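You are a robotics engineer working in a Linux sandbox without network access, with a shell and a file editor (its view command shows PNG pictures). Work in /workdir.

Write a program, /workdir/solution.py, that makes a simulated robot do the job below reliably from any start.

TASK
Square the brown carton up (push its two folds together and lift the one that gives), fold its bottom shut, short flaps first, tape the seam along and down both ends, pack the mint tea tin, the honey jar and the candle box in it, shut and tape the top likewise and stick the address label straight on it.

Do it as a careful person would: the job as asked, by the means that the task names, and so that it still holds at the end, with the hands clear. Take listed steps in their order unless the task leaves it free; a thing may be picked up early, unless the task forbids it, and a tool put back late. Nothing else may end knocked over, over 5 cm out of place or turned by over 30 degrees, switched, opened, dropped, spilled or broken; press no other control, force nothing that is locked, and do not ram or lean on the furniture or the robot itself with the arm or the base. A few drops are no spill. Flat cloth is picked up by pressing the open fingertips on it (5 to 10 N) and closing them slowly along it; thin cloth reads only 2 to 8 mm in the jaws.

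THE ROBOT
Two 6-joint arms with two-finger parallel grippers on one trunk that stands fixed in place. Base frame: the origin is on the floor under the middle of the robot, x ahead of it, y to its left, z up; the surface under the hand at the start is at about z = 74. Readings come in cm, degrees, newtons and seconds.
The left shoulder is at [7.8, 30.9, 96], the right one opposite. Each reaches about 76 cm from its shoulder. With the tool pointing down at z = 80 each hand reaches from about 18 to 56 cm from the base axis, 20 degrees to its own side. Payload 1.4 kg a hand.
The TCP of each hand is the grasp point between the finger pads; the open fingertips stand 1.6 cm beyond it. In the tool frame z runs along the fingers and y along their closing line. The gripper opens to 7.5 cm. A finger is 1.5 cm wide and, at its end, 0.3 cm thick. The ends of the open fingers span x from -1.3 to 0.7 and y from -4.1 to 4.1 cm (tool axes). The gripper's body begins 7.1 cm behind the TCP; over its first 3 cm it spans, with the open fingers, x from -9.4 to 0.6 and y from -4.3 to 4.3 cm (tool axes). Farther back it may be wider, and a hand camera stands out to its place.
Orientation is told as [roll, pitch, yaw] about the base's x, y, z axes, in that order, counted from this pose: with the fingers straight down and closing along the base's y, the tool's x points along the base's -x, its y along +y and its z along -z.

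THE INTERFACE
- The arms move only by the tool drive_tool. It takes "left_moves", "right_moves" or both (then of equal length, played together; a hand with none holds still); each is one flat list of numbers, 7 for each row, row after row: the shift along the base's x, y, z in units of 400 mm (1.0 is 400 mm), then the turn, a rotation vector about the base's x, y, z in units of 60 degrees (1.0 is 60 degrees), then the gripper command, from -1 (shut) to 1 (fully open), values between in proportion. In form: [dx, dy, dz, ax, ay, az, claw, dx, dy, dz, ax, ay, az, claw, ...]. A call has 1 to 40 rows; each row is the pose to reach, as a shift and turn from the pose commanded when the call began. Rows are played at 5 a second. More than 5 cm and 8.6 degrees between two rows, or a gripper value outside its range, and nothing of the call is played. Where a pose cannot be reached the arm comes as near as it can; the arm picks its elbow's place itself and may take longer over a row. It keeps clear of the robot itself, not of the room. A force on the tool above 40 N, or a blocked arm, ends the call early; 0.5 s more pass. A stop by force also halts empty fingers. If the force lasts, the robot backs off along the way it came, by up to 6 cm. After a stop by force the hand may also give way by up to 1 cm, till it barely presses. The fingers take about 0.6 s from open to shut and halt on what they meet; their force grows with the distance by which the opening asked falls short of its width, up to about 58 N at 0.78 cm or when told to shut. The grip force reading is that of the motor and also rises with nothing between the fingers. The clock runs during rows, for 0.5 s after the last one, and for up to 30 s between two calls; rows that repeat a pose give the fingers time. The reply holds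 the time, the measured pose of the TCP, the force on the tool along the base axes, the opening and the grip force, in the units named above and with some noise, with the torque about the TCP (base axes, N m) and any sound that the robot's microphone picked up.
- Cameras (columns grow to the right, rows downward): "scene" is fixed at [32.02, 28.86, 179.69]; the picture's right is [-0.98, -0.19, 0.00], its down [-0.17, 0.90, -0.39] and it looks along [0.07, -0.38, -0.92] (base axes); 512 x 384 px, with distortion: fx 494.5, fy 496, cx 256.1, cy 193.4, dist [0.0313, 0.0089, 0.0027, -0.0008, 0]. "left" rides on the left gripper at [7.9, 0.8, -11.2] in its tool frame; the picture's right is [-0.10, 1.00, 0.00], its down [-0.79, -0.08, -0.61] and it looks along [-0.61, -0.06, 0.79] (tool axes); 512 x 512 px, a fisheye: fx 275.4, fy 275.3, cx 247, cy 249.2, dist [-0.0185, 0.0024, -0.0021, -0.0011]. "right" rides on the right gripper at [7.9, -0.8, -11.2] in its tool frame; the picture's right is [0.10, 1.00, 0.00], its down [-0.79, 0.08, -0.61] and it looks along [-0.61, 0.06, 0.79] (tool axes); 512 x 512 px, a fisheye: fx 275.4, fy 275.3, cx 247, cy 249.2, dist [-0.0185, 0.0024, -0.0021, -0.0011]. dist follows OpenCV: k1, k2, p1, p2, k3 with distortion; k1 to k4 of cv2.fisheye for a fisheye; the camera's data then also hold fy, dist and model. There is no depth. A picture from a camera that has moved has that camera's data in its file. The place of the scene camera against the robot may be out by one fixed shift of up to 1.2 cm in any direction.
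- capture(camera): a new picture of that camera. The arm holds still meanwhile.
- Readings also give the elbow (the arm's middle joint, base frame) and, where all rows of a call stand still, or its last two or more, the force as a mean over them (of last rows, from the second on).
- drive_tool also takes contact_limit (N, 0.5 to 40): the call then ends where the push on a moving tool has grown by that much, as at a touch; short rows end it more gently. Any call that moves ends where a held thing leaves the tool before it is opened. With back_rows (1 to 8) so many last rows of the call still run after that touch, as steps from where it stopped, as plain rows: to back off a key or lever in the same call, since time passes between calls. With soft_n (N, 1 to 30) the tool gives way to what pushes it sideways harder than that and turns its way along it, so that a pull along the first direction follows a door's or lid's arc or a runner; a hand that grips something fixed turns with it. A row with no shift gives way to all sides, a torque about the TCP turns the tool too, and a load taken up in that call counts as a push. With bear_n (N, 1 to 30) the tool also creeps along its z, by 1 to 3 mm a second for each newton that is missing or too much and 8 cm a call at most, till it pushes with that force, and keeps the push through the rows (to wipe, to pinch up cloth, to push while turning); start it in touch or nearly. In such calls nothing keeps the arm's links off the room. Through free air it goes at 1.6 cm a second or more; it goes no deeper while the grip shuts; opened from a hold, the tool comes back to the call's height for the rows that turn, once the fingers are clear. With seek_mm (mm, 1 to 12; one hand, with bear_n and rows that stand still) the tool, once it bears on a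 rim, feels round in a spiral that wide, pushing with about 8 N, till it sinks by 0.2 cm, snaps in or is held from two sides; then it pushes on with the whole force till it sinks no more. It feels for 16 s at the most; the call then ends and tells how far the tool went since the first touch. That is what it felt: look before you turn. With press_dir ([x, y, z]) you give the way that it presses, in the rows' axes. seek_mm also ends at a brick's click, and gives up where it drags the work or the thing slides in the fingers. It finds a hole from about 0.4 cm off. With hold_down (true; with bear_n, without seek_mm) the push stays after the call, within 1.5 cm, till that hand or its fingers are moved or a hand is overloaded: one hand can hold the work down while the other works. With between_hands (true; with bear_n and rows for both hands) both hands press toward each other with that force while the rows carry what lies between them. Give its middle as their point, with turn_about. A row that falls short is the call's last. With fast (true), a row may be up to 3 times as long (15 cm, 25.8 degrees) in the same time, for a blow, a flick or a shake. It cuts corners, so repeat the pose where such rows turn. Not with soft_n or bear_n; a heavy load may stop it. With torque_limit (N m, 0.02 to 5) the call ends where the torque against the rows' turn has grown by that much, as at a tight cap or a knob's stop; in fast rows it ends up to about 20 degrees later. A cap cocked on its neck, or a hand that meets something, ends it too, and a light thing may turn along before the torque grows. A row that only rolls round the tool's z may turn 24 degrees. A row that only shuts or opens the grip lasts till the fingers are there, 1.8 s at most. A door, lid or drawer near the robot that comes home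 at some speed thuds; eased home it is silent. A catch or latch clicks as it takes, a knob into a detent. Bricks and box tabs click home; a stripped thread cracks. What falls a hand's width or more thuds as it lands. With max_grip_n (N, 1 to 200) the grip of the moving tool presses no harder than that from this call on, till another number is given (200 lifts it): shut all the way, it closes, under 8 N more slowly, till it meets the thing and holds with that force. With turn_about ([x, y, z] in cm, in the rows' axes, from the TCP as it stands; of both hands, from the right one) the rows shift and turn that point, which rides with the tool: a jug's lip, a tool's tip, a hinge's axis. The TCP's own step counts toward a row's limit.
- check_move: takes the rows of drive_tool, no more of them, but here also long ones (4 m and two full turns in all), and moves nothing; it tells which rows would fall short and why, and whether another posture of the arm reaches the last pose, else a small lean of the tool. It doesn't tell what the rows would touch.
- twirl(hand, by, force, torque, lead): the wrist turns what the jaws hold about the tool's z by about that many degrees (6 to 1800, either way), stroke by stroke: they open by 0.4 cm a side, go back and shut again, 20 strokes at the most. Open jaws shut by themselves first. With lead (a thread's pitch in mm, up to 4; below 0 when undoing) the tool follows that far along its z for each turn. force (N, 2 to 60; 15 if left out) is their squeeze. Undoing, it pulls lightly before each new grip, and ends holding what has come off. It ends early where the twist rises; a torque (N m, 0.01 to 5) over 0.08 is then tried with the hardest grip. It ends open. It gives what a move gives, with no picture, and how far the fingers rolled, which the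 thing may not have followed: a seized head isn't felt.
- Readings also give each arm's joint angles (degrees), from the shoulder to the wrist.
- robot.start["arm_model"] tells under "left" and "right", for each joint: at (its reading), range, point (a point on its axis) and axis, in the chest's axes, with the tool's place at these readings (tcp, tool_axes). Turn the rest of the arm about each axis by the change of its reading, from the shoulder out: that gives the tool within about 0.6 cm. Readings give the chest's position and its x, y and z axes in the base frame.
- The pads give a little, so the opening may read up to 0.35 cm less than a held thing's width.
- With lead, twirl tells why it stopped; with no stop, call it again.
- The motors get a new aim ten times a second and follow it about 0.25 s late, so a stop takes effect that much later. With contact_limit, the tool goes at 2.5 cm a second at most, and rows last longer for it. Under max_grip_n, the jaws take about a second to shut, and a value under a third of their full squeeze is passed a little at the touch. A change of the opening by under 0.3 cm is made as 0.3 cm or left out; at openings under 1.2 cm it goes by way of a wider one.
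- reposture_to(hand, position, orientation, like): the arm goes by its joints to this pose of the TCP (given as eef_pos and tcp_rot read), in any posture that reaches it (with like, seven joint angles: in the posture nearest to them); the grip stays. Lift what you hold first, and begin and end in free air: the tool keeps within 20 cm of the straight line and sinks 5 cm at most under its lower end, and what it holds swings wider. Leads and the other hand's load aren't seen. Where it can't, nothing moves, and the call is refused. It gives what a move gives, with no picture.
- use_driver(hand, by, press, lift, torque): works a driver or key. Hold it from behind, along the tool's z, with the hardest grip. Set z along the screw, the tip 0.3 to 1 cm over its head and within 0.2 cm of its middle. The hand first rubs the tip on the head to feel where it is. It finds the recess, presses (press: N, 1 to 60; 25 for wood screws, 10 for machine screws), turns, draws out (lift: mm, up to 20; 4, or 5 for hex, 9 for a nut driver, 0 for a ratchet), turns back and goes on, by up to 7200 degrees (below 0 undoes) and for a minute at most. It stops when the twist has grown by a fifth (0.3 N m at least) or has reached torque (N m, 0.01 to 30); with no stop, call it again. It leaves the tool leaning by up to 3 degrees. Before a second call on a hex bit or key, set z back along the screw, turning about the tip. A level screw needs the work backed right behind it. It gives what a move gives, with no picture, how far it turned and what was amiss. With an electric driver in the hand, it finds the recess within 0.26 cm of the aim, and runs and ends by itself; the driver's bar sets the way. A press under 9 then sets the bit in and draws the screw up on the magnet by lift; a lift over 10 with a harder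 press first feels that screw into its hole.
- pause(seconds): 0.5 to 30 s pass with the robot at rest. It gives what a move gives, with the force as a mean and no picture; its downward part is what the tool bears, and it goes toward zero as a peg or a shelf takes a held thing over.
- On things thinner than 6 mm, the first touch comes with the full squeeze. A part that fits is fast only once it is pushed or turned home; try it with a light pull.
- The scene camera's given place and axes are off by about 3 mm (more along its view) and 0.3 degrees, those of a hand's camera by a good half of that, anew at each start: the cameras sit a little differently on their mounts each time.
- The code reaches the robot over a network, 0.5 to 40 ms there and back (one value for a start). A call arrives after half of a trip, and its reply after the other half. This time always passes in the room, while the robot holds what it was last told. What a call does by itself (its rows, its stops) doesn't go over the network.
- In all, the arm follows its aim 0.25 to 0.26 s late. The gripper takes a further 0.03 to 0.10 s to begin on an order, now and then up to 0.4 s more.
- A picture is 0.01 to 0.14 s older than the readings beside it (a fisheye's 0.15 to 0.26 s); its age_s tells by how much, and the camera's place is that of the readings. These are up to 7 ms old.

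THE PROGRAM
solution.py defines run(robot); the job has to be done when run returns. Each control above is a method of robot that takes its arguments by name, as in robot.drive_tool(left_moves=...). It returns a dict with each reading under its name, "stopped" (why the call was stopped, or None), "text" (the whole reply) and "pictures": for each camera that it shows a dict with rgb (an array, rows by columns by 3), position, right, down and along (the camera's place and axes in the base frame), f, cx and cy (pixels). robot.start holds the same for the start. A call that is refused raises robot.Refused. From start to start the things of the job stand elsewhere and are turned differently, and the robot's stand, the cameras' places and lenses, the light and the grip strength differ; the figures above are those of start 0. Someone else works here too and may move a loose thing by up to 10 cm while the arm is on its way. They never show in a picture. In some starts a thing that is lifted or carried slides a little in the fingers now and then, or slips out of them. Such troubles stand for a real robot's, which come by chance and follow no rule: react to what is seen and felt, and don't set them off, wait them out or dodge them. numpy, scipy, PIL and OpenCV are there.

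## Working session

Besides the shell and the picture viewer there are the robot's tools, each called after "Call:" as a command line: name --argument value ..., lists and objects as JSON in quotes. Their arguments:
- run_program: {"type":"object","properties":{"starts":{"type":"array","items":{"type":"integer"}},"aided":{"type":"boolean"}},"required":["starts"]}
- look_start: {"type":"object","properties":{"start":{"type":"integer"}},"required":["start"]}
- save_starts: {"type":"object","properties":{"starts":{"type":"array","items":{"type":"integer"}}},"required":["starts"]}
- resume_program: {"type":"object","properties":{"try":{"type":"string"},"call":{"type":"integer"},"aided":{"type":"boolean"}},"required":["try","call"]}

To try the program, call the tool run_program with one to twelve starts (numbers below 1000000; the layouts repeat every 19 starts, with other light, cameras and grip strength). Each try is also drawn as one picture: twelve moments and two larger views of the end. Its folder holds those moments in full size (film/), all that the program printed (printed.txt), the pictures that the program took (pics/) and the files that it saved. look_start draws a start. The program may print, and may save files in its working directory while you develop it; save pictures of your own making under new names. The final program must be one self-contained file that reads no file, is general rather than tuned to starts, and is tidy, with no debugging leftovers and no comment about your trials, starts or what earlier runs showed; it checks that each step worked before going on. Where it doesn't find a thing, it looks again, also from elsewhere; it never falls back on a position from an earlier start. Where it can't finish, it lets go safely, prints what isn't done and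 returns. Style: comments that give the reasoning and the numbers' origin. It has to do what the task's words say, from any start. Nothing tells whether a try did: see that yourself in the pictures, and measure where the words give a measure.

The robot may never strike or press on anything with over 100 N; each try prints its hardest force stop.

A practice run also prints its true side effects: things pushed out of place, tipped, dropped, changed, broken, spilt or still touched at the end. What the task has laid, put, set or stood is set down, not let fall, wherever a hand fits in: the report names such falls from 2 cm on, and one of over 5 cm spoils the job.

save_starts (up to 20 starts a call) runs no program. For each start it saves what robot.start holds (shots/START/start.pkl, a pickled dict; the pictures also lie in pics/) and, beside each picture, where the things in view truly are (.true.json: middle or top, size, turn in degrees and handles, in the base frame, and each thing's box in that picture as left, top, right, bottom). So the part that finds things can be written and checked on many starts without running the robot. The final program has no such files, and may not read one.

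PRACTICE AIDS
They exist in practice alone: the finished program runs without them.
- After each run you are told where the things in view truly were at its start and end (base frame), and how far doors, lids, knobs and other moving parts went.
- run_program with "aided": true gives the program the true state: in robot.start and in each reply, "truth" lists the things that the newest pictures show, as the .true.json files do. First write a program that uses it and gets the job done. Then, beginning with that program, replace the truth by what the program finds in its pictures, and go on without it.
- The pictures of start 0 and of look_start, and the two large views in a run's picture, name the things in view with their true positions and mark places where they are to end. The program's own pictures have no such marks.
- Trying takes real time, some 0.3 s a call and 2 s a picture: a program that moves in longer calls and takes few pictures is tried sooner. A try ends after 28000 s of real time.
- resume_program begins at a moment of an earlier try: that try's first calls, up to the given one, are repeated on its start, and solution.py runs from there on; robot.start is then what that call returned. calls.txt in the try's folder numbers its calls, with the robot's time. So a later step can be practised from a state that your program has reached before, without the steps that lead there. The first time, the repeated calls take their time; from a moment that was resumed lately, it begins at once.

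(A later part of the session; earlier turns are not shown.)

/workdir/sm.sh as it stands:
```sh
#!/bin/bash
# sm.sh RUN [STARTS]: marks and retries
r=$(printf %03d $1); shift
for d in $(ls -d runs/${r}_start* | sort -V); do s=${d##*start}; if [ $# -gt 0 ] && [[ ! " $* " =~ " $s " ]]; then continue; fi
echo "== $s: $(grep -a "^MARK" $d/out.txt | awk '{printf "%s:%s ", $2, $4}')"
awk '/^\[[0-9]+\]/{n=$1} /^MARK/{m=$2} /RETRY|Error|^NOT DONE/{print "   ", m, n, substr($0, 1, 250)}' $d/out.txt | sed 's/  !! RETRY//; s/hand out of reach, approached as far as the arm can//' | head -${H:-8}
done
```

Call:
run_program --starts '[1003,1004,1005,1006,1007,1012,1014,1015,1016,1017,1018,1019]' --aided true

```text
start 1003: the program ran to its end; ended at 1775 s after 1526 calls; force stops 0; side effects: none; picture: runs/126_start1003/film.png
truly, at the start (base frame, cm): brown carton middle [41.7, -20.1, 74.2], turned -90.0 degrees; mint tea tin middle [37.3, 1.5, 78.0], turned 86.0 degrees; brown carton inside top [37.5, -20.1, 81.8], turned -90.0 degrees; honey jar middle [37.8, 8.8, 77.8], turned 86.0 degrees; candle box middle [38.2, 16.2, 77.1], turned 176.0 degrees; address label middle [55.2, 7.8, 81.5], turned -115.0 degrees; brown carton front bottom flap middle [33.1, -20.2, 74.2], turned to 0.0 degrees (shut 90.0, open 0.0); brown carton left bottom flap middle [33.4, -16.7, 74.8], turned to 0.0 degrees (shut 90.0, open 0.0); brown carton back bottom flap middle [33.1, -35.2, 75.1], turned to 0.0 degrees (shut 90.0, open 0.0); brown carton left wall middle [41.7, -16.6, 74.8], turned to 2.0 degrees (shut 90.0, open 0.0); brown carton back wall middle [41.8, -35.1, 75.1], turned to 178.0 degrees (shut 90.0, open 0.0); brown carton left top flap middle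 [49.9, -16.6, 74.8], turned to 0.0 degrees (shut 90.0, open 0.0); brown carton front top flap middle [50.3, -20.1, 74.2], turned to 0.0 degrees (shut 90.0, open 0.0); brown carton back top flap middle [50.4, -35.1, 75.1], turned to 0.0 degrees (shut 90.0, open 0.0); red tape gun middle [44.2, -55.8, 76.9], turned -6.0 degrees; gift tray middle [37.8, 8.8, 74.7], turned 86.0 degrees
truly, at the end (base frame, cm): brown carton middle [44.5, -15.0, 79.0], turned -56.0 degrees; address label middle [36.0, -21.3, 84.1], turned -146.0 degrees; brown carton back top flap middle [35.2, -21.9, 83.8], turned to 90.1 degrees (shut 90.0, open 0.0); brown carton right top flap middle [42.2, -25.7, 82.9], turned to 97.2 degrees (shut 90.0, open 0.0); brown carton back wall middle [32.0, -24.0, 79.0], turned to 92.4 degrees (shut 90.0, open 0.0); brown carton right wall middle [44.4, -28.8, 79.0], turned to 87.6 degrees (shut 90.0, open 0.0); red tape gun middle [44.1, -55.8, 76.9], turned -5.0 degrees; brown carton front top flap middle [41.3, -17.1, 83.8], turned to 89.4 degrees (shut 90.0, open 0.0); brown carton left top flap middle [34.3, -13.3, 83.4], turned to 89.8 degrees (shut 90.0, open 0.0); brown carton left wall middle [32.0, -10.2, 79.0], turned to 87.6 degrees (shut 90.0, open 0.0)
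truly, parts that move: brown carton front bottom flap turns from 90 (shut) to 0 (open) degrees: 0 at the start, -51.9 to 90.4 on the way, 90 at the end; brown carton left bottom flap turns from 90 (shut) to 0 (open) degrees: 0 at the start, 0 to 153.8 on the way, 89.7 at the end; brown carton back bottom flap turns from 90 (shut) to 0 (open) degrees: 0 at the start, -53.3 to 90.5 on the way, 90 at the end; brown carton left wall turns from 90 (shut) to 0 (open) degrees: 2 at the start, 2 to 135 on the way, 87.6 at the end; brown carton back wall turns from 90 (shut) to 0 (open) degrees: 178 at the start, 45 to 178 on the way, 92.4 at the end; brown carton left top flap turns from 90 (shut) to 0 (open) degrees: 0 at the start, -53.3 to 105 on the way, 89.8 at the end; brown carton front top flap turns from 90 (shut) to 0 (open) degrees: 0 at the start, -77.6 to 90.3 on the way, 89.4 at the end; brown carton back top flap turns from 90 (shut) to 0 (open) degrees: 0 at the start, -65.4 to 90.5 on the way, 90.1 at the end
wall 2974 cpu 131

start 1004: the program ran to its end; ended at 1767 s after 1503 calls; force stops 0; side effects: none; picture: runs/126_start1004/film.png
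truly, at the start (base frame, cm): brown carton middle [32.5, -11.0, 74.2], turned -90.0 degrees; mint tea tin middle [26.5, 24.4, 78.0], turned -90.0 degrees; brown carton inside top [28.3, -11.0, 81.8], turned -90.0 degrees; honey jar middle [26.5, 17.0, 77.8], turned -90.0 degrees; candle box middle [26.5, 9.6, 77.1], turned 0.0 degrees; address label middle [44.4, 17.0, 81.5], turned -90.0 degrees; gift tray middle [26.5, 17.0, 74.7], turned -90.0 degrees; label feeder middle [47.0, 17.0, 77.7], turned -90.0 degrees; brown carton left bottom flap middle [24.3, -7.5, 74.8], turned to 0.0 degrees (shut 90.0, open 0.0); brown carton left wall middle [32.5, -7.5, 74.8], turned to 2.0 degrees (shut 90.0, open 0.0); brown carton front bottom flap middle [23.9, -11.0, 74.2], turned to 0.0 degrees (shut 90.0, open 0.0); brown carton left top flap middle [40.8, -7.5, 74.8], turned to 0.0 degrees (shut 90.0, open 0.0); brown carton front top flap middle [41.2, -11.0, 74.2], turned to 0.0 degrees (shut 90.0, open 0.0); brown carton back bottom flap middle [23.9, -26.0, 75.1], turned to 0.0 degrees (shut 90.0, open 0.0); brown carton back wall middle [32.6, -26.0, 75.1], turned to 178.0 degrees (shut 90.0, open 0.0); brown carton right bottom flap middle [24.3, -29.5, 74.4], turned to -0.0 degrees (shut 90.0, open 0.0)
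truly, at the end (base frame, cm): brown carton middle [45.2, -14.8, 79.0], turned -53.0 degrees; address label middle [37.1, -20.8, 84.2], turned -143.0 degrees; red tape gun middle [35.6, -49.8, 76.9], turned 0.0 degrees; brown carton back top flap middle [36.3, -22.2, 83.8], turned to 90.1 degrees (shut 90.0, open 0.0); brown carton right top flap middle [43.5, -25.7, 82.9], turned to 97.1 degrees (shut 90.0, open 0.0); brown carton back wall middle [33.2, -24.5, 79.0], turned to 92.4 degrees (shut 90.0, open 0.0); brown carton right wall middle [45.9, -28.6, 79.0], turned to 87.6 degrees (shut 90.0, open 0.0); brown carton front top flap middle [42.1, -17.1, 83.9], turned to 88.5 degrees (shut 90.0, open 0.0); brown carton left top flap middle [34.9, -13.7, 83.4], turned to 89.8 degrees (shut 90.0, open 0.0); brown carton back bottom flap middle [36.3, -22.2, 74.2], turned to 90.0 degrees (shut 90.0, open 0.0); gift tray middle [26.5, 17.0, 74.7], turned -90.0 degrees; label feeder middle [47.0, 17.0, 77.7], turned -90.0 degrees; brown carton left wall middle [32.5, -10.7, 79.0], turned to 87.6 degrees (shut 90.0, open 0.0)
truly, parts that move: brown carton left bottom flap turns from 90 (shut) to 0 (open) degrees: 0 at the start, 0 to 154.1 on the way, 89.7 at the end; brown carton left wall turns from 90 (shut) to 0 (open) degrees: 2 at the start, 2 to 135 on the way, 87.6 at the end; brown carton front bottom flap turns from 90 (shut) to 0 (open) degrees: 0 at the start, -50.2 to 90.4 on the way, 90 at the end; brown carton left top flap turns from 90 (shut) to 0 (open) degrees: 0 at the start, -60.2 to 105.8 on the way, 89.8 at the end; brown carton front top flap turns from 90 (shut) to 0 (open) degrees: 0 at the start, -62.6 to 88.5 on the way, 88.5 at the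 end; brown carton back bottom flap turns from 90 (shut) to 0 (open) degrees: 0 at the start, -56.2 to 90.5 on the way, 90 at the end; brown carton back wall turns from 90 (shut) to 0 (open) degrees: 178 at the start, 45 to 178 on the way, 92.4 at the end; brown carton right bottom flap turns from 90 (shut) to 0 (open) degrees: -0 at the start, -1.4 to 160 on the way, 93.8 at the end
wall 2971 cpu 127

start 1005: the simulator could not run this start; take another

start 1006: the simulator could not run this start; take another

start 1007: the program did not end by itself; ended at 130 s after 121 calls; force stops 0; side effects: none; picture: runs/126_start1007/film.png
truly, at the start (base frame, cm): brown carton middle [40.9, -18.6, 74.2], turned -93.0 degrees; mint tea tin middle [34.6, 16.5, 78.0], turned -92.0 degrees; brown carton inside top [36.7, -18.4, 81.8], turned -93.0 degrees; honey jar middle [34.4, 9.1, 77.8], turned -92.0 degrees; candle box middle [34.1, 1.7, 77.1], turned -2.0 degrees; address label middle [53.9, 17.1, 81.5], turned -107.0 degrees; brown carton left bottom flap middle [32.8, -14.7, 74.8], turned to 0.0 degrees (shut 90.0, open 0.0); brown carton front bottom flap middle [32.3, -18.1, 74.2], turned to 0.0 degrees (shut 90.0, open 0.0); brown carton left wall middle [41.1, -15.1, 74.8], turned to 2.0 degrees (shut 90.0, open 0.0); brown carton back bottom flap middle [31.4, -33.1, 75.1], turned to 0.0 degrees (shut 90.0, open 0.0); brown carton back wall middle [40.0, -33.6, 75.1], turned to 178.0 degrees (shut 90.0, open 0.0); brown carton left top flap middle [49.3, -15.6, 74.8], turned to 0.0 degrees (shut 90.0, open 0.0); brown carton front top flap middle [49.5, -19.1, 74.2], turned to 0.0 degrees (shut 90.0, open 0.0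); brown carton back top flap middle [48.6, -34.1, 75.1], turned to 0.0 degrees (shut 90.0, open 0.0); gift tray middle [34.4, 9.1, 74.7], turned -92.0 degrees; red tape gun middle [44.3, -52.2, 76.9], turned -7.0 degrees
truly, at the end (base frame, cm): brown carton middle [40.9, -18.6, 74.2], turned -93.0 degrees; mint tea tin middle [34.6, 16.5, 78.0], turned -92.0 degrees; brown carton inside top [36.7, -18.4, 81.8], turned -93.0 degrees; honey jar middle [34.4, 9.1, 77.8], turned -92.0 degrees; candle box middle [34.1, 1.7, 77.1], turned -2.0 degrees; address label middle [53.9, 17.1, 81.5], turned -107.0 degrees; brown carton back bottom flap middle [31.4, -33.1, 75.1], turned to 0.0 degrees (shut 90.0, open 0.0); brown carton back wall middle [40.0, -33.6, 75.1], turned to 178.0 degrees (shut 90.0, open 0.0); red tape gun middle [44.3, -52.2, 76.9], turned -7.0 degrees; brown carton back top flap middle [48.6, -34.1, 75.1], turned to 0.0 degrees (shut 90.0, open 0.0); brown carton front bottom flap middle [32.3, -18.1, 74.2], turned to 0.0 degrees (shut 90.0, open 0.0); brown carton left bottom flap middle [32.8, -14.7, 74.8], turned to 0.0 degrees (shut 90.0, open 0.0)
truly, parts that move: brown carton left bottom flap turns from 90 (shut) to 0 (open) degrees: 0 at the start, 0 to 0 on the way, 0 at the end; brown carton front bottom flap turns from 90 (shut) to 0 (open) degrees: 0 at the start, 0 to 0 on the way, 0 at the end; brown carton left wall turns from 90 (shut) to 0 (open) degrees: 2 at the start, 2 to 2 on the way, 2 at the end; brown carton back bottom flap turns from 90 (shut) to 0 (open) degrees: 0 at the start, 0 to 0 on the way, 0 at the end; brown carton back wall turns from 90 (shut) to 0 (open) degrees: 178 at the start, 178 to 178 on the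 way, 178 at the end; brown carton left top flap turns from 90 (shut) to 0 (open) degrees: 0 at the start, 0 to 0 on the way, 0 at the end; brown carton front top flap turns from 90 (shut) to 0 (open) degrees: 0 at the start, 0 to 0 on the way, 0 at the end; brown carton back top flap turns from 90 (shut) to 0 (open) degrees: 0 at the start, 0 to 0 on the way, 0 at the end

start 1012: the program ran to its end; ended at 1742 s after 1551 calls; force stops 0; side effects: none; picture: runs/126_start1012/film.png
truly, at the start (base frame, cm): brown carton middle [43.8, -11.3, 74.2], turned -76.0 degrees; mint tea tin middle [36.4, 19.0, 78.0], turned 79.0 degrees; brown carton inside top [39.8, -12.3, 81.8], turned -76.0 degrees; honey jar middle [37.8, 26.3, 77.8], turned 79.0 degrees; candle box middle [39.2, 33.6, 77.1], turned 169.0 degrees; address label middle [54.4, 15.8, 81.5], turned -74.0 degrees; gift tray middle [37.8, 26.3, 74.7], turned 79.0 degrees; brown carton left bottom flap middle [35.0, -9.9, 74.8], turned to 0.0 degrees (shut 90.0, open 0.0); brown carton front bottom flap middle [35.5, -13.4, 74.2], turned to 0.0 degrees (shut 90.0, open 0.0); brown carton left wall middle [43.0, -7.9, 74.8], turned to 2.0 degrees (shut 90.0, open 0.0); label feeder middle [56.9, 16.5, 77.7], turned -74.0 degrees; brown carton left top flap middle [51.0, -6.0, 74.8], turned to 0.0 degrees (shut 90.0, open 0.0); brown carton back bottom flap middle [39.0, -27.9, 75.1], turned to 0.0 degrees (shut 90.0, open 0.0); brown carton front top flap middle [52.2, -9.3, 74.2], turned to 0.0 degrees (shut 90.0, open 0.0); brown carton back wall middle [47.4, -25.9, 75.1], turned to 178.0 degrees (shut 90.0, open 0.0); brown carton back top flap middle [55.8, -23.8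, 75.1], turned to 0.0 degrees (shut 90.0, open 0.0)
truly, at the end (base frame, cm): brown carton middle [44.0, -15.4, 79.0], turned -56.0 degrees; address label middle [36.1, -21.6, 84.0], turned -145.0 degrees; brown carton back top flap middle [34.8, -22.4, 83.8], turned to 90.2 degrees (shut 90.0, open 0.0); brown carton right top flap middle [41.9, -26.1, 83.2], turned to 92.8 degrees (shut 90.0, open 0.0); brown carton back wall middle [31.7, -24.5, 79.0], turned to 92.4 degrees (shut 90.0, open 0.0); brown carton right wall middle [44.1, -29.2, 79.0], turned to 87.6 degrees (shut 90.0, open 0.0); red tape gun middle [44.3, -54.3, 76.9], turned 1.0 degrees; brown carton front top flap middle [40.9, -17.5, 83.8], turned to 90.3 degrees (shut 90.0, open 0.0); gift tray middle [37.8, 26.3, 74.7], turned 79.0 degrees; brown carton left top flap middle [33.8, -13.8, 83.4], turned to 90.0 degrees (shut 90.0, open 0.0); brown carton back bottom flap middle [34.8, -22.4, 74.2], turned to 90.0 degrees (shut 90.0, open 0.0); brown carton left wall middle [31.6, -10.7, 79.0], turned to 87.6 degrees (shut 90.0, open 0.0); brown carton front bottom flap middle [40.9, -17.5, 74.2], turned to 90.0 degrees (shut 90.0, open 0.0)
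truly, parts that move: brown carton left bottom flap turns from 90 (shut) to 0 (open) degrees: 0 at the start, 0 to 159.6 on the way, 89.7 at the end; brown carton front bottom flap turns from 90 (shut) to 0 (open) degrees: 0 at the start, -56.1 to 90.5 on the way, 90 at the end; brown carton left wall turns from 90 (shut) to 0 (open) degrees: 2 at the start, 2 to 135 on the way, 87.6 at the end; brown carton left top flap turns from 90 (shut) to 0 (open) degrees: 0 at the start, -62.5 to 106.1 on the way, 90 at the end; brown carton back bottom flap turns from 90 (shut) to 0 (open) degrees: 0 at the start, -51.1 to 90.3 on the way, 90 at the end; brown carton front top flap turns from 90 (shut) to 0 (open) degrees: 0 at the start, -55.1 to 90.3 on the way, 90.3 at the end; brown carton back wall turns from 90 (shut) to 0 (open) degrees: 178 at the start, 45 to 178 on the way, 92.4 at the end; brown carton back top flap turns from 90 (shut) to 0 (open) degrees: 0 at the start, -56.5 to 90.4 on the way, 90.2 at the end
wall 2963 cpu 128

start 1014: the program ran to its end; ended at 1720 s after 1467 calls; force stops 0; side effects: none; picture: runs/126_start1014/film.png
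truly, at the start (base frame, cm): brown carton middle [29.7, -19.0, 74.2], turned -93.0 degrees; mint tea tin middle [31.7, 10.4, 78.0], turned 114.0 degrees; brown carton inside top [25.5, -18.7, 81.8], turned -93.0 degrees; honey jar middle [28.8, 17.1, 77.8], turned 114.0 degrees; candle box middle [25.8, 23.9, 77.1], turned -156.0 degrees; address label middle [44.7, 3.8, 81.5], turned -92.0 degrees; gift tray middle [28.8, 17.1, 74.7], turned 114.0 degrees; brown carton left wall middle [29.9, -15.5, 74.8], turned to 2.0 degrees (shut 90.0, open 0.0); label feeder middle [47.2, 3.7, 77.7], turned -92.0 degrees; brown carton left bottom flap middle [21.7, -15.0, 74.8], turned to 0.0 degrees (shut 90.0, open 0.0); brown carton left top flap middle [38.2, -15.9, 74.8], turned to 0.0 degrees (shut 90.0, open 0.0); brown carton front bottom flap middle [21.1, -18.5, 74.2], turned to 0.0 degrees (shut 90.0, open 0.0); brown carton front top flap middle [38.4, -19.5, 74.2], turned to 0.0 degrees (shut 90.0, open 0.0); brown carton back wall middle [28.9, -33.9, 75.1], turned to 178.0 degrees (shut 90.0, open 0.0); brown carton back bottom flap middle [20.3, -33.4, 75.1], turned to 0.0 degrees (shut 90.0, open 0.0); brown carton back top flap middle [37.5, -34.4, 75.1], turned to 0.0 degrees (shut 90.0, open 0.0)
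truly, at the end (base frame, cm): brown carton middle [44.3, -19.0, 79.0], turned -61.0 degrees; address label middle [36.0, -24.2, 84.2], turned -152.0 degrees; brown carton back top flap middle [34.4, -25.0, 83.8], turned to 90.1 degrees (shut 90.0, open 0.0); brown carton right top flap middle [41.2, -29.5, 83.0], turned to 96.3 degrees (shut 90.0, open 0.0); brown carton back wall middle [31.1, -26.9, 79.0], turned to 92.1 degrees (shut 90.0, open 0.0); brown carton right wall middle [43.1, -32.8, 79.0], turned to 87.9 degrees (shut 90.0, open 0.0); red tape gun middle [33.0, -60.3, 76.9], turned 9.0 degrees; brown carton front top flap middle [41.0, -20.9, 83.9], turned to 89.0 degrees (shut 90.0, open 0.0); brown carton left top flap middle [34.3, -16.4, 83.4], turned to 89.8 degrees (shut 90.0, open 0.0); brown carton back bottom flap middle [34.4, -25.0, 74.2], turned to 90.0 degrees (shut 90.0, open 0.0); brown carton left wall middle [32.3, -13.2, 79.0], turned to 87.9 degrees (shut 90.0, open 0.0); gift tray middle [28.8, 17.1, 74.7], turned 114.0 degrees; leaflet middle [62.6, -26.2, 87.3], turned -82.0 degrees
truly, parts that move: brown carton left wall turns from 90 (shut) to 0 (open) degrees: 2 at the start, 2 to 135 on the way, 87.9 at the end; brown carton left bottom flap turns from 90 (shut) to 0 (open) degrees: 0 at the start, 0 to 154.8 on the way, 89.7 at the end; brown carton left top flap turns from 90 (shut) to 0 (open) degrees: 0 at the start, -56.1 to 104.9 on the way, 89.8 at the end; brown carton front bottom flap turns from 90 (shut) to 0 (open) degrees: 0 at the start, -51.8 to 90.4 on the way, 90 at the end; brown carton front top flap turns from 90 (shut) to 0 (open) degrees: 0 at the start, -56.6 to 89 on the way, 89 at the end; brown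 carton back wall turns from 90 (shut) to 0 (open) degrees: 178 at the start, 45 to 178 on the way, 92.1 at the end; brown carton back bottom flap turns from 90 (shut) to 0 (open) degrees: 0 at the start, -54.9 to 90.5 on the way, 90 at the end; brown carton back top flap turns from 90 (shut) to 0 (open) degrees: 0 at the start, -63.8 to 90.5 on the way, 90.1 at the end
wall 2935 cpu 125

start 1015: the simulator could not run this start; take another

start 1016: the program ran to its end; ended at 1735 s after 1515 calls; force stops 0; side effects: none; picture: runs/126_start1016/film.png
truly, at the start (base frame, cm): brown carton middle [34.6, -24.7, 74.2], turned -117.0 degrees; mint tea tin middle [27.6, 5.9, 78.0], turned 96.0 degrees; brown carton inside top [30.9, -22.8, 81.8], turned -117.0 degrees; honey jar middle [26.8, 13.2, 77.8], turned 96.0 degrees; candle box middle [26.0, 20.6, 77.1], turned -174.0 degrees; address label middle [44.8, 10.1, 81.5], turned -92.0 degrees; gift tray middle [26.8, 13.2, 74.7], turned 96.0 degrees; brown carton left wall middle [36.2, -21.6, 74.8], turned to 2.0 degrees (shut 90.0, open 0.0); brown carton front bottom flap middle [26.9, -20.7, 74.2], turned to 0.0 degrees (shut 90.0, open 0.0); brown carton left bottom flap middle [28.9, -17.8, 74.8], turned to 0.0 degrees (shut 90.0, open 0.0); brown carton back wall middle [27.8, -38.0, 75.1], turned to 178.0 degrees (shut 90.0, open 0.0); brown carton back bottom flap middle [20.1, -34.1, 75.1], turned to 0.0 degrees (shut 90.0, open 0.0); brown carton left top flap middle [43.5, -25.3, 74.8], turned to 0.0 degrees (shut 90.0, open 0.0); brown carton front top flap middle [42.3, -28.6, 74.2], turned to 0.0 degrees (shut 90.0, open 0.0); label feeder middle [47.4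, 10.0, 77.7], turned -92.0 degrees; brown carton right wall middle [26.1, -41.2, 74.4], turned to 2.0 degrees (shut 90.0, open 0.0)
truly, at the end (base frame, cm): brown carton middle [43.5, -20.0, 79.0], turned -60.0 degrees; address label middle [34.7, -24.5, 84.0], turned -150.0 degrees; brown carton back top flap middle [33.8, -26.3, 83.8], turned to 90.2 degrees (shut 90.0, open 0.0); brown carton right top flap middle [40.6, -30.6, 82.8], turned to 98.5 degrees (shut 90.0, open 0.0); brown carton back wall middle [30.5, -28.3, 79.0], turned to 92.4 degrees (shut 90.0, open 0.0); brown carton right wall middle [42.6, -33.8, 79.0], turned to 87.6 degrees (shut 90.0, open 0.0); brown carton front top flap middle [40.2, -21.9, 83.8], turned to 89.9 degrees (shut 90.0, open 0.0); brown carton left top flap middle [33.4, -17.7, 83.4], turned to 89.9 degrees (shut 90.0, open 0.0); red tape gun middle [34.4, -64.7, 76.9], turned -1.0 degrees; brown carton left wall middle [31.3, -14.5, 79.0], turned to 87.6 degrees (shut 90.0, open 0.0); gift tray middle [26.8, 13.2, 74.7], turned 96.0 degrees
truly, parts that move: brown carton left wall turns from 90 (shut) to 0 (open) degrees: 2 at the start, 2 to 135 on the way, 87.6 at the end; brown carton front bottom flap turns from 90 (shut) to 0 (open) degrees: 0 at the start, -51.2 to 90.5 on the way, 90 at the end; brown carton left bottom flap turns from 90 (shut) to 0 (open) degrees: 0 at the start, 0 to 161.1 on the way, 89.7 at the end; brown carton back wall turns from 90 (shut) to 0 (open) degrees: 178 at the start, 45 to 178 on the way, 92.4 at the end; brown carton back bottom flap turns from 90 (shut) to 0 (open) degrees: 0 at the start, -55.1 to 90.4 on the way, 90 at the end; brown carton left top flap turns from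 90 (shut) to 0 (open) degrees: 0 at the start, -66.4 to 105.2 on the way, 89.9 at the end; brown carton front top flap turns from 90 (shut) to 0 (open) degrees: 0 at the start, -60 to 90.3 on the way, 89.9 at the end; brown carton right wall turns from 90 (shut) to 0 (open) degrees: 2 at the start, 2 to 135 on the way, 87.6 at the end
wall 2950 cpu 129

start 1017: the program ran to its end; ended at 1870 s after 1606 calls; force stops 0; side effects: none; picture: runs/126_start1017/film.png
truly, at the start (base frame, cm): brown carton middle [44.2, -20.5, 74.2], turned -89.0 degrees; mint tea tin middle [30.5, 5.9, 78.0], turned 1.0 degrees; brown carton inside top [40.0, -20.6, 81.8], turned -89.0 degrees; honey jar middle [37.9, 6.1, 77.8], turned 1.0 degrees; candle box middle [45.3, 6.2, 77.1], turned 91.0 degrees; address label middle [55.4, 10.3, 81.5], turned -78.0 degrees; brown carton front bottom flap middle [35.6, -20.7, 74.2], turned to 0.0 degrees (shut 90.0, open 0.0); brown carton left bottom flap middle [35.9, -17.2, 74.8], turned to 0.0 degrees (shut 90.0, open 0.0); brown carton back bottom flap middle [35.9, -35.7, 75.1], turned to 0.0 degrees (shut 90.0, open 0.0); brown carton left wall middle [44.1, -17.0, 74.8], turned to 2.0 degrees (shut 90.0, open 0.0); brown carton back wall middle [44.6, -35.5, 75.1], turned to 178.0 degrees (shut 90.0, open 0.0); brown carton left top flap middle [52.4, -16.8, 74.8], turned to 0.0 degrees (shut 90.0, open 0.0); brown carton front top flap middle [52.8, -20.3, 74.2], turned to 0.0 degrees (shut 90.0, open 0.0); brown carton back top flap middle [53.2, -35.3, 75.1], turned to 0.0 degrees (shut 90.0, open 0.0); red tape gun middle [43.2, -54.5, 76.9], turned 18.0 degrees; gift tray middle [37.9, 6.1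, 74.7], turned 1.0 degrees
truly, at the end (base frame, cm): brown carton middle [44.8, -15.5, 79.0], turned -56.0 degrees; address label middle [36.3, -21.5, 84.1], turned -146.0 degrees; brown carton back top flap middle [35.5, -22.4, 83.8], turned to 90.1 degrees (shut 90.0, open 0.0); brown carton right top flap middle [42.6, -26.2, 83.0], turned to 97.0 degrees (shut 90.0, open 0.0); brown carton back wall middle [32.4, -24.5, 79.0], turned to 92.3 degrees (shut 90.0, open 0.0); brown carton right wall middle [44.8, -29.3, 79.0], turned to 87.7 degrees (shut 90.0, open 0.0); red tape gun middle [43.5, -54.9, 76.9], turned 18.0 degrees; brown carton front top flap middle [41.6, -17.6, 83.8], turned to 89.4 degrees (shut 90.0, open 0.0); brown carton left top flap middle [34.6, -13.8, 83.4], turned to 89.8 degrees (shut 90.0, open 0.0); brown carton left wall middle [32.3, -10.7, 79.0], turned to 87.7 degrees (shut 90.0, open 0.0); brown carton front bottom flap middle [41.6, -17.6, 74.2], turned to 90.0 degrees (shut 90.0, open 0.0)
truly, parts that move: brown carton front bottom flap turns from 90 (shut) to 0 (open) degrees: 0 at the start, -53.6 to 90.6 on the way, 90 at the end; brown carton left bottom flap turns from 90 (shut) to 0 (open) degrees: 0 at the start, -1 to 156.9 on the way, 89.7 at the end; brown carton back bottom flap turns from 90 (shut) to 0 (open) degrees: 0 at the start, -53.1 to 90.2 on the way, 90 at the end; brown carton left wall turns from 90 (shut) to 0 (open) degrees: 2 at the start, 2 to 135 on the way, 87.7 at the end; brown carton back wall turns from 90 (shut) to 0 (open) degrees: 178 at the start, 45 to 178 on the way, 92.3 at the end; brown carton left top flap turns from 90 (shut) to 0 (open) degrees: 0 at the start, -58 to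 106.5 on the way, 89.8 at the end; brown carton front top flap turns from 90 (shut) to 0 (open) degrees: 0 at the start, -52.3 to 90.3 on the way, 89.4 at the end; brown carton back top flap turns from 90 (shut) to 0 (open) degrees: 0 at the start, -59.5 to 90.5 on the way, 90.1 at the end
wall 3063 cpu 138

start 1018: the simulator could not run this start; take another

start 1019: the program ran to its end; ended at 2046 s after 1819 calls; force stops 0; side effects: parcel front top is still touched; parcel gun is still touched; picture: runs/126_start1019/film.png
truly, at the start (base frame, cm): brown carton middle [35.8, -4.8, 74.2], turned -92.0 degrees; mint tea tin middle [32.3, 28.3, 78.0], turned -75.0 degrees; brown carton inside top [31.6, -4.6, 81.8], turned -92.0 degrees; honey jar middle [34.3, 21.2, 77.8], turned -75.0 degrees; candle box middle [36.2, 14.1, 77.1], turned 15.0 degrees; address label middle [49.5, 25.7, 81.5], turned -84.0 degrees; gift tray middle [34.3, 21.2, 74.7], turned -75.0 degrees; brown carton front bottom flap middle [27.1, -4.4, 74.2], turned to 0.0 degrees (shut 90.0, open 0.0); brown carton left bottom flap middle [27.7, -0.9, 74.8], turned to 0.0 degrees (shut 90.0, open 0.0); brown carton left wall middle [35.9, -1.3, 74.8], turned to 2.0 degrees (shut 90.0, open 0.0); brown carton back bottom flap middle [26.6, -19.4, 75.1], turned to 0.0 degrees (shut 90.0, open 0.0); label feeder middle [52.1, 26.0, 77.7], turned -84.0 degrees; brown carton back wall middle [35.2, -19.7, 75.1], turned to 178.0 degrees (shut 90.0, open 0.0); brown carton right bottom flap middle [26.8, -22.9, 74.4], turned to -0.0 degrees (shut 90.0, open 0.0); brown carton left top flap middle [44.1, -1.6, 74.8], turned to 0.0 degrees (shut 90.0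, open 0.0); brown carton front top flap middle [44.4, -5.1, 74.2], turned to 0.0 degrees (shut 90.0, open 0.0)
truly, at the end (base frame, cm): brown carton middle [44.7, -14.2, 79.0], turned -56.0 degrees; address label middle [49.5, 25.7, 81.5], turned -84.0 degrees; brown carton left top flap middle [34.5, -12.5, 83.4], turned to 89.9 degrees (shut 90.0, open 0.0); brown carton left wall middle [32.2, -9.4, 79.0], turned to 87.7 degrees (shut 90.0, open 0.0); brown carton front top flap middle [41.5, -16.3, 83.8], turned to 90.2 degrees (shut 90.0, open 0.0); red tape gun middle [29.4, -3.1, 98.3], turned -62.0 degrees; brown carton left bottom flap middle [34.5, -12.5, 74.5], turned to 89.7 degrees (shut 90.0, open 0.0); brown carton back top flap middle [35.4, -21.1, 83.8], turned to 90.1 degrees (shut 90.0, open 0.0); brown carton right top flap middle [42.5, -24.9, 83.2], turned to 92.7 degrees (shut 90.0, open 0.0); brown carton back wall middle [32.3, -23.2, 79.0], turned to 92.3 degrees (shut 90.0, open 0.0); brown carton right wall middle [44.7, -28.0, 79.0], turned to 87.7 degrees (shut 90.0, open 0.0); gift tray middle [34.3, 21.2, 74.7], turned -75.0 degrees; leaflet middle [73.5, -4.9, 87.3], turned -78.0 degrees; label feeder middle [52.1, 26.0, 77.7], turned -84.0 degrees
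truly, parts that move: brown carton front bottom flap turns from 90 (shut) to 0 (open) degrees: 0 at the start, -50.3 to 90.4 on the way, 90 at the end; brown carton left bottom flap turns from 90 (shut) to 0 (open) degrees: 0 at the start, 0 to 155 on the way, 89.7 at the end; brown carton left wall turns from 90 (shut) to 0 (open) degrees: 2 at the start, 2 to 135 on the way, 87.7 at the end; brown carton back bottom flap turns from 90 (shut) to 0 (open) degrees: 0 at the start, -55.7 to 90.5 on the way, 90 at the end; brown carton back wall turns from 90 (shut) to 0 (open) degrees: 178 at the start, 45 to 178 on the way, 92.3 at the end; brown carton right bottom flap turns from 90 (shut) to 0 (open) degrees: -0 at the start, -2 to 162.3 on the way, 95.2 at the end; brown carton left top flap turns from 90 (shut) to 0 (open) degrees: 0 at the start, -59.3 to 105.9 on the way, 89.9 at the end; brown carton front top flap turns from 90 (shut) to 0 (open) degrees: 0 at the start, -57 to 90.2 on the way, 90.2 at the end
EXC
wall 3441 cpu 147
```

```bash
cd /workdir; free -m; cat /sys/fs/cgroup/memory.max /sys/fs/cgroup/memory.peak /sys/fs/cgroup/memory.events 2>/dev/null; ls runs | grep ^126; ./sm.sh 126; for s in 1005 1006 1007 1015 1018; do echo "-- $s"; ls runs/126_start$s; tail -2 runs/126_start$s/out.txt | cut -c1-200; cat runs/126_start$s/printed.txt; done; df -h /workdir | tail -1
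```

```text
               total        used        free      shared  buff/cache   available
Mem:            3984         356        3634          13         228        3627
Swap:              0           0           0
126_start1003
126_start1004
126_start1005
126_start1006
126_start1007
126_start1012
126_start1014
126_start1015
126_start1016
126_start1017
126_start1018
126_start1019
== 1003: survey:121 aside:151 open:198 square:278 bottom:494 tape:663 over:731 spread:831 tin:912 jar:956 candles:1002 top:1216 tape2:1415 label:1464 press:1490 back:1522 
== 1004: survey:121 aside:151 open:198 square:280 bottom:490 tape:661 over:737 spread:839 tin:885 jar:925 candles:965 top:1181 tape2:1398 label:1445 press:1469 back:1499 
== 1005: survey:121 
== 1006: 
== 1007: 
== 1012: survey:121 aside:153 open:200 square:278 bottom:494 tape:705 over:773 spread:879 tin:921 jar:967 candles:1013 top:1227 tape2:1438 label:1487 press:1513 back:1547 
== 1014: survey:121 aside:149 open:196 square:276 bottom:478 tape:643 over:721 spread:817 tin:859 jar:895 candles:939 top:1151 tape2:1364 label:1407 press:1431 back:1463 
== 1015: 
== 1016: survey:121 aside:153 open:200 square:282 bottom:494 tape:667 over:739 spread:845 tin:891 jar:933 candles:977 top:1185 tape2:1406 label:1449 press:1475 back:1509 
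== 1017: survey:121 aside:149 open:196 square:276 bottom:480 tape:691 over:809 spread:905 tin:982 jar:1026 candles:1062 top:1278 tape2:1493 label:1542 press:1568 back:1602 
== 1018: 
== 1019: survey:121 aside:153 open:200 square:282 bottom:494 tape:663 over:729 spread:831 tin:865 jar:915 candles:961 top:1489 
    candles [1173]  the long flaps do not stay as they are bent ['fold_top', 'fold_shut']
    candles [1245]  stopped in row 1 (right hand): the held thing left the tool; the commanded pose is now the measured one ['fold_top', 'fold_shut', 'bend_until', 'push_flaps', 'bring', 'travel', 'play', 'drive', 'drive']
    candles [1304]  right hand would fall short: row 1, 2, 3, 4, 5 (row 1: joint 4 at its end (1 is at the shoulder); short by 3.0 cm and 2.0 degrees; no clear posture reaches the last pose from here; it does with the tool turned by [13.0, -4.0, -5.0] degrees
    top [1686]  the tape gun does not roll along the carton ['<lambda>', 'tape_seam', 'roll']
    top [1815]  right hand would fall short: row 1, 2, 3, 4 (row 1: the arm would meet the other arm; short by 4.2 cm and 6.0 degrees; no clear posture reaches the last pose from here; it does with the tool turned by [2.0, 4.0, 14.0] degrees about the bas
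    top [1816]  right hand would fall short: row 1, 2, 3, 4, 5, 6, 7 (row 1: the arm would meet the other arm; short by 2.2 cm and 5.0 degrees; no clear posture reaches the last pose from here; it does with the tool turned by [-2.0, -13.0, -7.0] degrees a
    top [1817]  right hand would fall short: row 1, 2, 3, 4, 5, 6, 7 (row 1: the arm would meet the other arm; short by 2.2 cm and 5.0 degrees; no clear posture reaches the last pose from here; it does with the tool turned by [-2.0, -13.0, -7.0] degrees a
    top [1818]  right hand would fall short: row 1, 2, 3, 4, 5, 6, 7 (row 1: the arm would meet the other arm; short by 2.2 cm and 5.0 degrees; no clear posture reaches the last pose from here; it does with the tool turned by [-2.0, -13.0, -7.0] degrees a
-- 1005
out.txt
pics
printed.txt
solution.py
state_survey.pkl
MARK survey call 121 cpu 51 clock 132.7
  place carton 44.4 -24.7 -80.8 cost 0.9
-- 1006
out.txt
pics
printed.txt
solution.py
[118] r 29.3 -53.9 103.1 e -0.1 -0.3 0.1 F -1 2 -2 | th=2 40.7 -8.1 74.2 y-85 t0
[121] r 26.9 -42.6 102.9 e 0.0 -0.0 -0.0 F 1 -2 -2 | th=2 40.7 -8.1 74.2 y-85 t0
-- 1007
calls.txt
film
film.png
out.txt
pics
printed.txt
solution.py
[118] r 30.0 -53.1 103.1 e -0.2 -0.2 -0.1 F -1 4 -2 | th=2 40.9 -18.6 74.2 y-93 t0
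[121] r 27.6 -45.8 104.5 e 0.1 0.1 -0.2 F 2 -3 3 | th=2 40.9 -18.6 74.2 y-93 t0
-- 1015
out.txt
pics
printed.txt
solution.py
[118] r 29.6 -54.2 103.7 e -0.2 0.1 -0.0 F -2 4 -3 | th=2 34.4 -19.7 74.2 y-119 t0
[121] r 27.2 -45.7 104.8 e -0.0 0.0 -0.0 F 2 -2 3 | th=2 34.4 -19.7 74.2 y-119 t0
-- 1018
out.txt
pics
printed.txt
solution.py
[118] r 30.0 -54.8 103.2 e -0.1 -0.0 0.0 F -2 5 -4 | th=2
[121] r 27.9 -44.2 104.1 e -0.0 -0.1 0.1 F 2 -2 4 | th=2
/dev/vda        252G  5.6G   76G   7% /
```

```bash
cd /workdir && dmesg 2>/dev/null | grep -i "oom\|killed" | tail -8 | cut -c1-220; cat p/f_see.py p/d_calib.py; cat t1.py | head -40
```

```text
# ---------------------------------------------------------------- seeing

def hidden(eye, points, boxes):
    """Whether a box stands between the eye and each point. The boxes count as a little smaller than they are."""
    start = points + unit(eye - points) * 0.3
    blocked = np.zeros(points.shape[:-1], bool)
    for centre, R, half in boxes:
        a, way = (start - centre) @ R, (eye - start) @ R + 1e-9
        reach = np.sign(way) * np.maximum(half - 0.3, 0.02)
        blocked |= np.maximum(((-reach - a) / way).max(-1), 0) < np.minimum(((reach - a) / way).min(-1), 1)
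    return blocked


class View:
    """A picture prepared for fitting models to it."""

    def __init__(self, camera, rig):
        self.camera = camera
        self.free = self.free_of_robot(rig)
        rgb = camera.rgb.astype(np.float32)
        # The table, which fills most of the picture, gives the camera's brightness and colour cast.
        light = np.log(cv2.GaussianBlur(rgb, (0, 0), 1) + 12) @ np.float32([[1 / 3, 1, 0], [1 / 3, -1, 1], [1 / 3, 0, -1]])
        table = camera.project(grid(range(28, 58, 2), range(-60, 30, 2), [TABLE]))[None]
        table = self.read(light, table)[self.read(self.free, table) > 0.9]
        self.tint = light - np.float32(np.median(table[table[:, 1] > 0.15] if len(table) > 30 else light[self.free > 0], 0))
        # Edges as vectors of twice their angle, so that opposite gradients add up and grain cancels out.
        smooth = np.sqrt(cv2.GaussianBlur(rgb, (0, 0), 0.8))
        gx, gy = cv2.Sobel(smooth, -1, 1, 0), cv2.Sobel(smooth, -1, 0, 1)
        energy = (gx * gx + gy * gy).sum(-1)
        scale = self.free / (energy + cv2.GaussianBlur(energy, (0, 0), 2) + 4 * np.median(energy[self.free > 0]))
        self.edges = np.dstack([(gy * gy - gx * gx).sum(-1) * scale, -2 * (gx * gy).sum(-1) * scale])
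        self.blurred = {}

    def free_of_robot(self, rig):
        camera = self.camera
        mask = camera.mask.copy()
        boxes = BODY[1:] if camera.name == 'scene' else []
        for arm in rig.arms:
            q, gap = camera.postures[arm.name]
            if arm.name == camera.name:
                # Each finger moves about 22 pixels for each cm that it opens.
                for half, side in ((GRIPPER_OUTLINE[:8], 1), (GRIPPER_OUTLINE[8:], -1)):
                    cv2.fillConvexPoly(mask, cv2.convexHull(np.int32([*half, *(half + (side * 11 * gap, 0))])), 0) if gap > 1 else None
            else:
                boxes = boxes + link_boxes(arm.side, arm.true(q), gap, arm.shift)
        for centre, R, half in boxes:
            corners = centre + grid(*[(-1, 0, 1)] * 3) * (half + 0.5) @ R.T
            ahead = unit(corners - camera.p) @ camera.R[:, 2] > 0.2
            if ahead.sum() > 2:
                cv2.fillConvexPoly(mask, cv2.convexHull(np.int32(camera.project(corners[ahead]))), 0)
        return np.float32(cv2.erode(mask, np.ones((5, 5)), borderValue=0) > 0)

    @staticmethod
    def read(picture, pixels):
        return cv2.remap(picture, pixels.astype(np.float32), None, cv2.INTER_LINEAR)

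    def sees(self, points, boxes):
        return self.read(self.free, self.camera.project(points)[None])[0] * ~hidden(self.camera.p, points, boxes)

    def edge_match(self, points, directions, blur):
        """About 1 where the picture has an edge at the point and along the direction, about 0 in grain."""
        if blur not in self.blurred:
            self.blurred[blur] = cv2.GaussianBlur(self.edges, (0, 0), blur) * (1.3 + 0.5 * blur)
        pixels = self.camera.project(points)
        way = unit(self.camera.project(points + directions * 0.1) - pixels + 1e-6)
        found = self.read(self.blurred[blur], pixels)
        return found[..., 0] * (way[..., 0] ** 2 - way[..., 1] ** 2) + found[..., 1] * 2 * way[..., 0] * way[..., 1]

    def tint_match(self, points, tints):
        pixels = self.camera.project(points)
        off = (self.read(self.tint, pixels) - tints) / TINT_SPREAD
        free = self.read(self.free, pixels)
        return np.exp(-dot(off, off) / 2) * free, free


def peak(candidates, scores):
    """The middle of the candidates that score nearly best."""
    return candidates[scores >= scores.max() - 0.05 * np.ptp(scores)].mean(0)


def colour_score(views, thing):
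    if not thing.spots:
        return 0
    points = thing.placed(np.vstack(list(thing.spots.values())))
    tints = np.vstack([[TINTS[name]] * len(own) for name, own in thing.spots.items()])
    match, seen = sum(np.array(view.tint_match(points, tints)) for view in views)
    return (match / (seen + 1)).mean(-1)


def edge_score(views, model, boxes, blur, samples):
    """A function that tells for an array of models how well the edges are found that are in sight as this one stands.

    A score of 0.5 means that most of them are.
    """
    seen = np.array([view.sees(model.edges()[0], boxes + model.boxes()) > 0.9 for view in views])
    pick = np.random.default_rng(0).permutation(np.flatnonzero(seen.any(0)))[:samples]
    seen = seen[:, pick]

    def score(models):
        points, directions = np.broadcast_arrays(*models.edges(pick))
        found = [view.edge_match(points[:, own], directions[:, own], blur).sum(1) for view, own in zip(views, seen) if own.any()]
        return sum(found, np.zeros(len(points))) / max(seen.sum(), 12)

    return score


def vary(model, reach, score, tries):
    """The model with the fields named in reach changed, by no more than that, so that its score is highest."""
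    now, span = vec(*[getattr(model, name) for name in reach]), vec(*reach.values())
    best, least = search(lambda x: -score(replace(model, **dict(zip(reach, x.T)))), now - span, now + span, tries, 3)
    return replace(model, **dict(zip(reach, best))), -least


def locate(views, model, far, turn, others=(), **more):
    """Finds a thing within far cm and turn degrees of where the model has it; more: other fields to fit, and by how much.

    Returns the fitted model and its score.
    """
    boxes, guesses = boxes_of(others), [model]
    radius = norm((model.edges()[0] - model.at())[:, :2]).max()
    if far > 2:
        steps, turns = np.arange(-far, far, 1.3), np.linspace(-turn, turn, 1 + 2 * round(turn * radius / 90))
        places = grid(model.x + steps, model.y + steps, model.yaw + turns)
        by_edges, scores = edge_score(views, model, boxes, 5, 50), []
        for part in np.array_split(places, 1 + len(places) // 3000):
            models = replace(model, x=part[:, 0], y=part[:, 1], yaw=part[:, 2])
            # A thing does not stand in another one: the tin's lid is as golden as the jar's.
            scores.append((colour_score(views, models) if model.spots else by_edges(models)) - (box_distance(models.at(0, 0, 4), boxes) < 1))
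        scores, guesses = np.concatenate(scores), []
        # Creases and print look much like edges, so the best few places all get a closer look.
        for _ in range(2 if model.spots else 5):
            x, y, yaw = places[scores.argmax()]
            guesses.append(replace(model, x=x, y=y, yaw=yaw))
            scores[norm(places[:, :2] - (x, y)) < 3] = -9
    reach, fits = dict(x=2, y=2, yaw=min(turn, 200 / radius), **more), []
    for guess in guesses:
        points = guess.edges()[0]
        near = sorted(views, key=lambda view: -view.sees(points, boxes).mean() / norm(view.camera.p - guess.at()))[:6]
        by_edges = edge_score(near, guess, boxes, 3.5, 70)
        guess = vary(guess, reach, lambda models: by_edges(models) + colour_score(near, models) / 2, 700)[0]
        guess, score = vary(guess, {name: span * 0.3 for name, span in reach.items()}, edge_score(near, guess, boxes, 2, 120), 150)
        fits.append((score + colour_score(near, replace(guess, x=vec(guess.x))), guess, near))
    _, model, near = max(fits, key=lambda fit: fit[0])
    return vary(model, {name: span * 0.12 for name, span in reach.items()}, edge_score(near, model, boxes, 1, 400), 100)


def flap_angle(views, carton, name, low, high):
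    """The angle in this range at which the pictures show the flap's edges best, and its score."""
    panel = 4 + (SHORT + LONG).index(name)
    angles = np.arange(low, high + 1, 1.5)
    points, directions = replace(carton, **{name: angles}).edges(CARTON_MARKS[:, 0] == panel)
    boxes = [solid for i, solid in enumerate(carton.boxes()) if i != panel]
    others = np.delete(carton.panels(), panel, 0)
    outlines = others[:, None, 0] + rectangle(0, 0, 0, 2, 2, 0.1)[:, 0, :2] @ others[:, 1:]
    found = seen = 0
    for view in views:
        # An edge counts for little where another panel explains it.
        worth = cv2.polylines(np.ones_like(view.free), np.int32(view.camera.project(outlines) + 0.5), True, 0.3, 5)
        weights = view.sees(points.reshape(-1, 3), boxes).reshape(len(angles), -1) * view.read(worth, view.camera.project(points))
        found, seen = found + (view.edge_match(points, directions, 2) * weights).sum(1), seen + weights.sum(1)
    score = found / np.maximum(seen, 0.4 * len(views) * points.shape[1])
    # Where the pictures show little, the angle that was expected is the likelier one.
    best = (score + 0.12 * np.exp(-((angles - getattr(carton, name)) / 15) ** 2)).argmax()
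    return angles[best], score[best]
# ---------------------------------------------------------------- calibration

# Before anything has been seen: nothing on the table is over 8 cm high, except for the leaflet on its stand at the back.
UNSEEN = Space(BODY + [box((60, 0, TABLE), (90, 200, 16)), box((62, -17, 87.3), (1, 66, 32.8), ry(36))])


def calibration_postures(arm, count):
    """Postures that spread all joints over the range that the job uses, with the camera toward the back of the table."""
    q = np.random.default_rng(1).uniform((-25, -20, 45, -40, 35, -105), (65, 60, 140, 75, 145, 105), (12000, 6))
    p, R = forward(arm.side, q)
    inside = (abs(p - vec(38, 15 * arm.side, 96)) < vec(14, 40, 8)).all(1) & (R[:, 2, 2] < -0.2)
    facing = dot(R @ vec(-0.35, 0, 0.94), unit(vec(60, -15, 80) - p - R @ EYE)) > 0.72
    q = q[inside & facing]
    left = list(q[clearance(arm, q, 0, UNSEEN) > 4.5][:count])
    order = [arm.aim]
    while left:
        order.append(left.pop(int(np.argmin([abs(posture - order[-1]).max() for posture in left]))))
    return order[1:]


def matched_rays(views):
    """SIFT matches between all pairs of views: both views' numbers, and both rays in their cameras' axes."""
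    found = []
    for view in views:
        sift = cv2.SIFT_create(1200, contrastThreshold=0.02, enable_precise_upscale=True)
        points, looks = sift.detectAndCompute(cv2.cvtColor(view.rgb, cv2.COLOR_RGB2GRAY), view.mask)
        found.append((view.rays(np.array([point.pt for point in points])), np.sqrt(looks / looks.sum(1, keepdims=True))))
    rows = []
    for i, (rays_i, looks_i) in enumerate(found):
        for j, (rays_j, looks_j) in enumerate(found[:i]):
            alike = looks_i @ looks_j.T
            own, partner = np.arange(len(alike)), alike.argmax(1)
            best, mutual = alike[own, partner], alike.argmax(0)[partner] == own
            alike[own, partner] = 0
            good = mutual & (1 - best < 0.6 * (1 - alike.max(1)))
            if good.sum() >= 8:
                rows.append(np.c_[np.tile((i, j), (good.sum(), 1)), rays_i[good], rays_j[partner[good]]])
    rows = np.vstack(rows)
    rows = rows[::max(1, len(rows) // 10000)]
    return rows[:, 0].astype(int), rows[:, 1].astype(int), rows[:, 2:5], rows[:, 5:]


def ray_misses(views, matches):
    """By how many pixels each pair of rays misses, and the point where they come closest."""
    i, j, a, b = matches
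    places, axes = np.array([view.p for view in views]), np.array([view.R for view in views])
    a, b, baseline = apply(axes[i], a), apply(axes[j], b), places[j] - places[i]
    plane_a, plane_b, across = np.cross(baseline, a), np.cross(baseline, b), np.cross(a, b)
    miss = 275 * dot(plane_a, b) / np.sqrt(dot(plane_a, plane_a) + dot(plane_b, plane_b) + 1e-6)
    return miss, places[i] + a * (dot(plane_b, across) / (dot(across, across) + 1e-9))[:, None]


def fit_rig(rig, views):
    """Sets the joints' zeros, the arms' shifts and the cameras' mounts so that matching rays meet.

    Returns the matched points in space.
    """
    matches = matched_rays(views)
    # Spread of each unknown beforehand, after what the robot's description says: first the scene camera, then each arm.
    spread = np.r_[[0.8] * 3, [0.3] * 3, np.tile([6] * 6 + [3] * 3 + [0.15] * 3 + [0.2] * 3, 2)]

    def misses(x):
        rig.scene_shift, rig.scene_turn = x[:3], turned(x[3:6])
        for arm, own in zip(rig.arms, x[6:].reshape(2, -1)):
            arm.offsets, arm.shift, arm.eye_shift, arm.eye_turn = own[:6], own[6:9], own[9:12], turned(own[12:])
        for view in views:
            view.place(rig)
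        return ray_misses(views, matches)

    x = np.zeros(len(spread))
    for scale in np.repeat((30, 15, 8, 4, 2, 1, 0.7, 0.7), 2):      # pixels beyond which a match counts less and less
        miss = misses(x)[0]
        weight = 0.3 / scale / (1 + (miss / scale) ** 2)
        slopes = np.array([(misses(x + d)[0] - miss) * 1000 * weight for d in np.eye(len(x)) / 1000])
        x = x - np.linalg.solve(slopes @ slopes.T + np.diag(spread ** -2), slopes @ (miss * weight) + x / spread ** 2)
    miss, points = misses(x)
    if (abs(miss) < 2).mean() < 0.4:
        raise Trouble('the cameras do not agree with one another')
    return points[abs(miss) < 1]


def calibration_views(rig, count=16):
    for arm in rig.arms:
        park(rig, arm, UNSEEN)
    views = [rig.capture('scene')]
    for arm in rig.arms:
        for q in calibration_postures(arm, count):
            # Three rows at rest, because a hand camera's picture is up to a quarter of a second old.
            travel(rig, arm, arm.pose_at(q), UNSEEN, hold=3)
            views.append(rig.capture(arm.name))
        park(rig, arm, UNSEEN)
    return views
from statics import *
b = load('cal/bench3.pkl')
sp = Space(BODY + [TABLE_TOP])
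def pinch(c, x):
    u, gam, e, flip = x.T
    hinge, out, fold = c.flap('far', -e)
    R = np.stack([np.broadcast_to(c.R[:, 0], out.shape), fold, -out], -1)
    R = np.stack([np.cross(fold, -out), fold, -out], -1) @ ry(gam) @ rz(180 * (flip > 0))
    return hinge + out * 4.1 + c.R[:, 0] * u[:, None], R
for arm in b.rig.arms[::-1]:
  for E in (20, 35):
    print(arm.name, 'e', E)
    for yaw in (-110, -90, -70, -45):
        rows = []
        for y in (-10, -18, -26):
            row = ''
            for x in range(30, 54, 3):
                c = Carton(x, y, yaw, lying=True)
                def cost(X_):
                    p, R = pinch(c, X_); return np.maximum(posture_cost(arm, p, R, 4.5, sp, keep=60), posture_cost(arm, p - R[:, :, 2] * 5.5, R, 4.5, sp, keep=1000 if len(X_) < 300 else 100))
                G = grid([-5, 0, 5], [-30, -15, 0, 15, 30], [E - 15, E], [-1, 1]); f = cost(G); k = f.argmin()
                row += '   . ' if f[k] > 99 else '%4.0f%s' % (f[k], '+-'[int(G[k, 3] < 0)])
            rows.append(row)
        print('%5d' % yaw, ' |'.join(rows))
```

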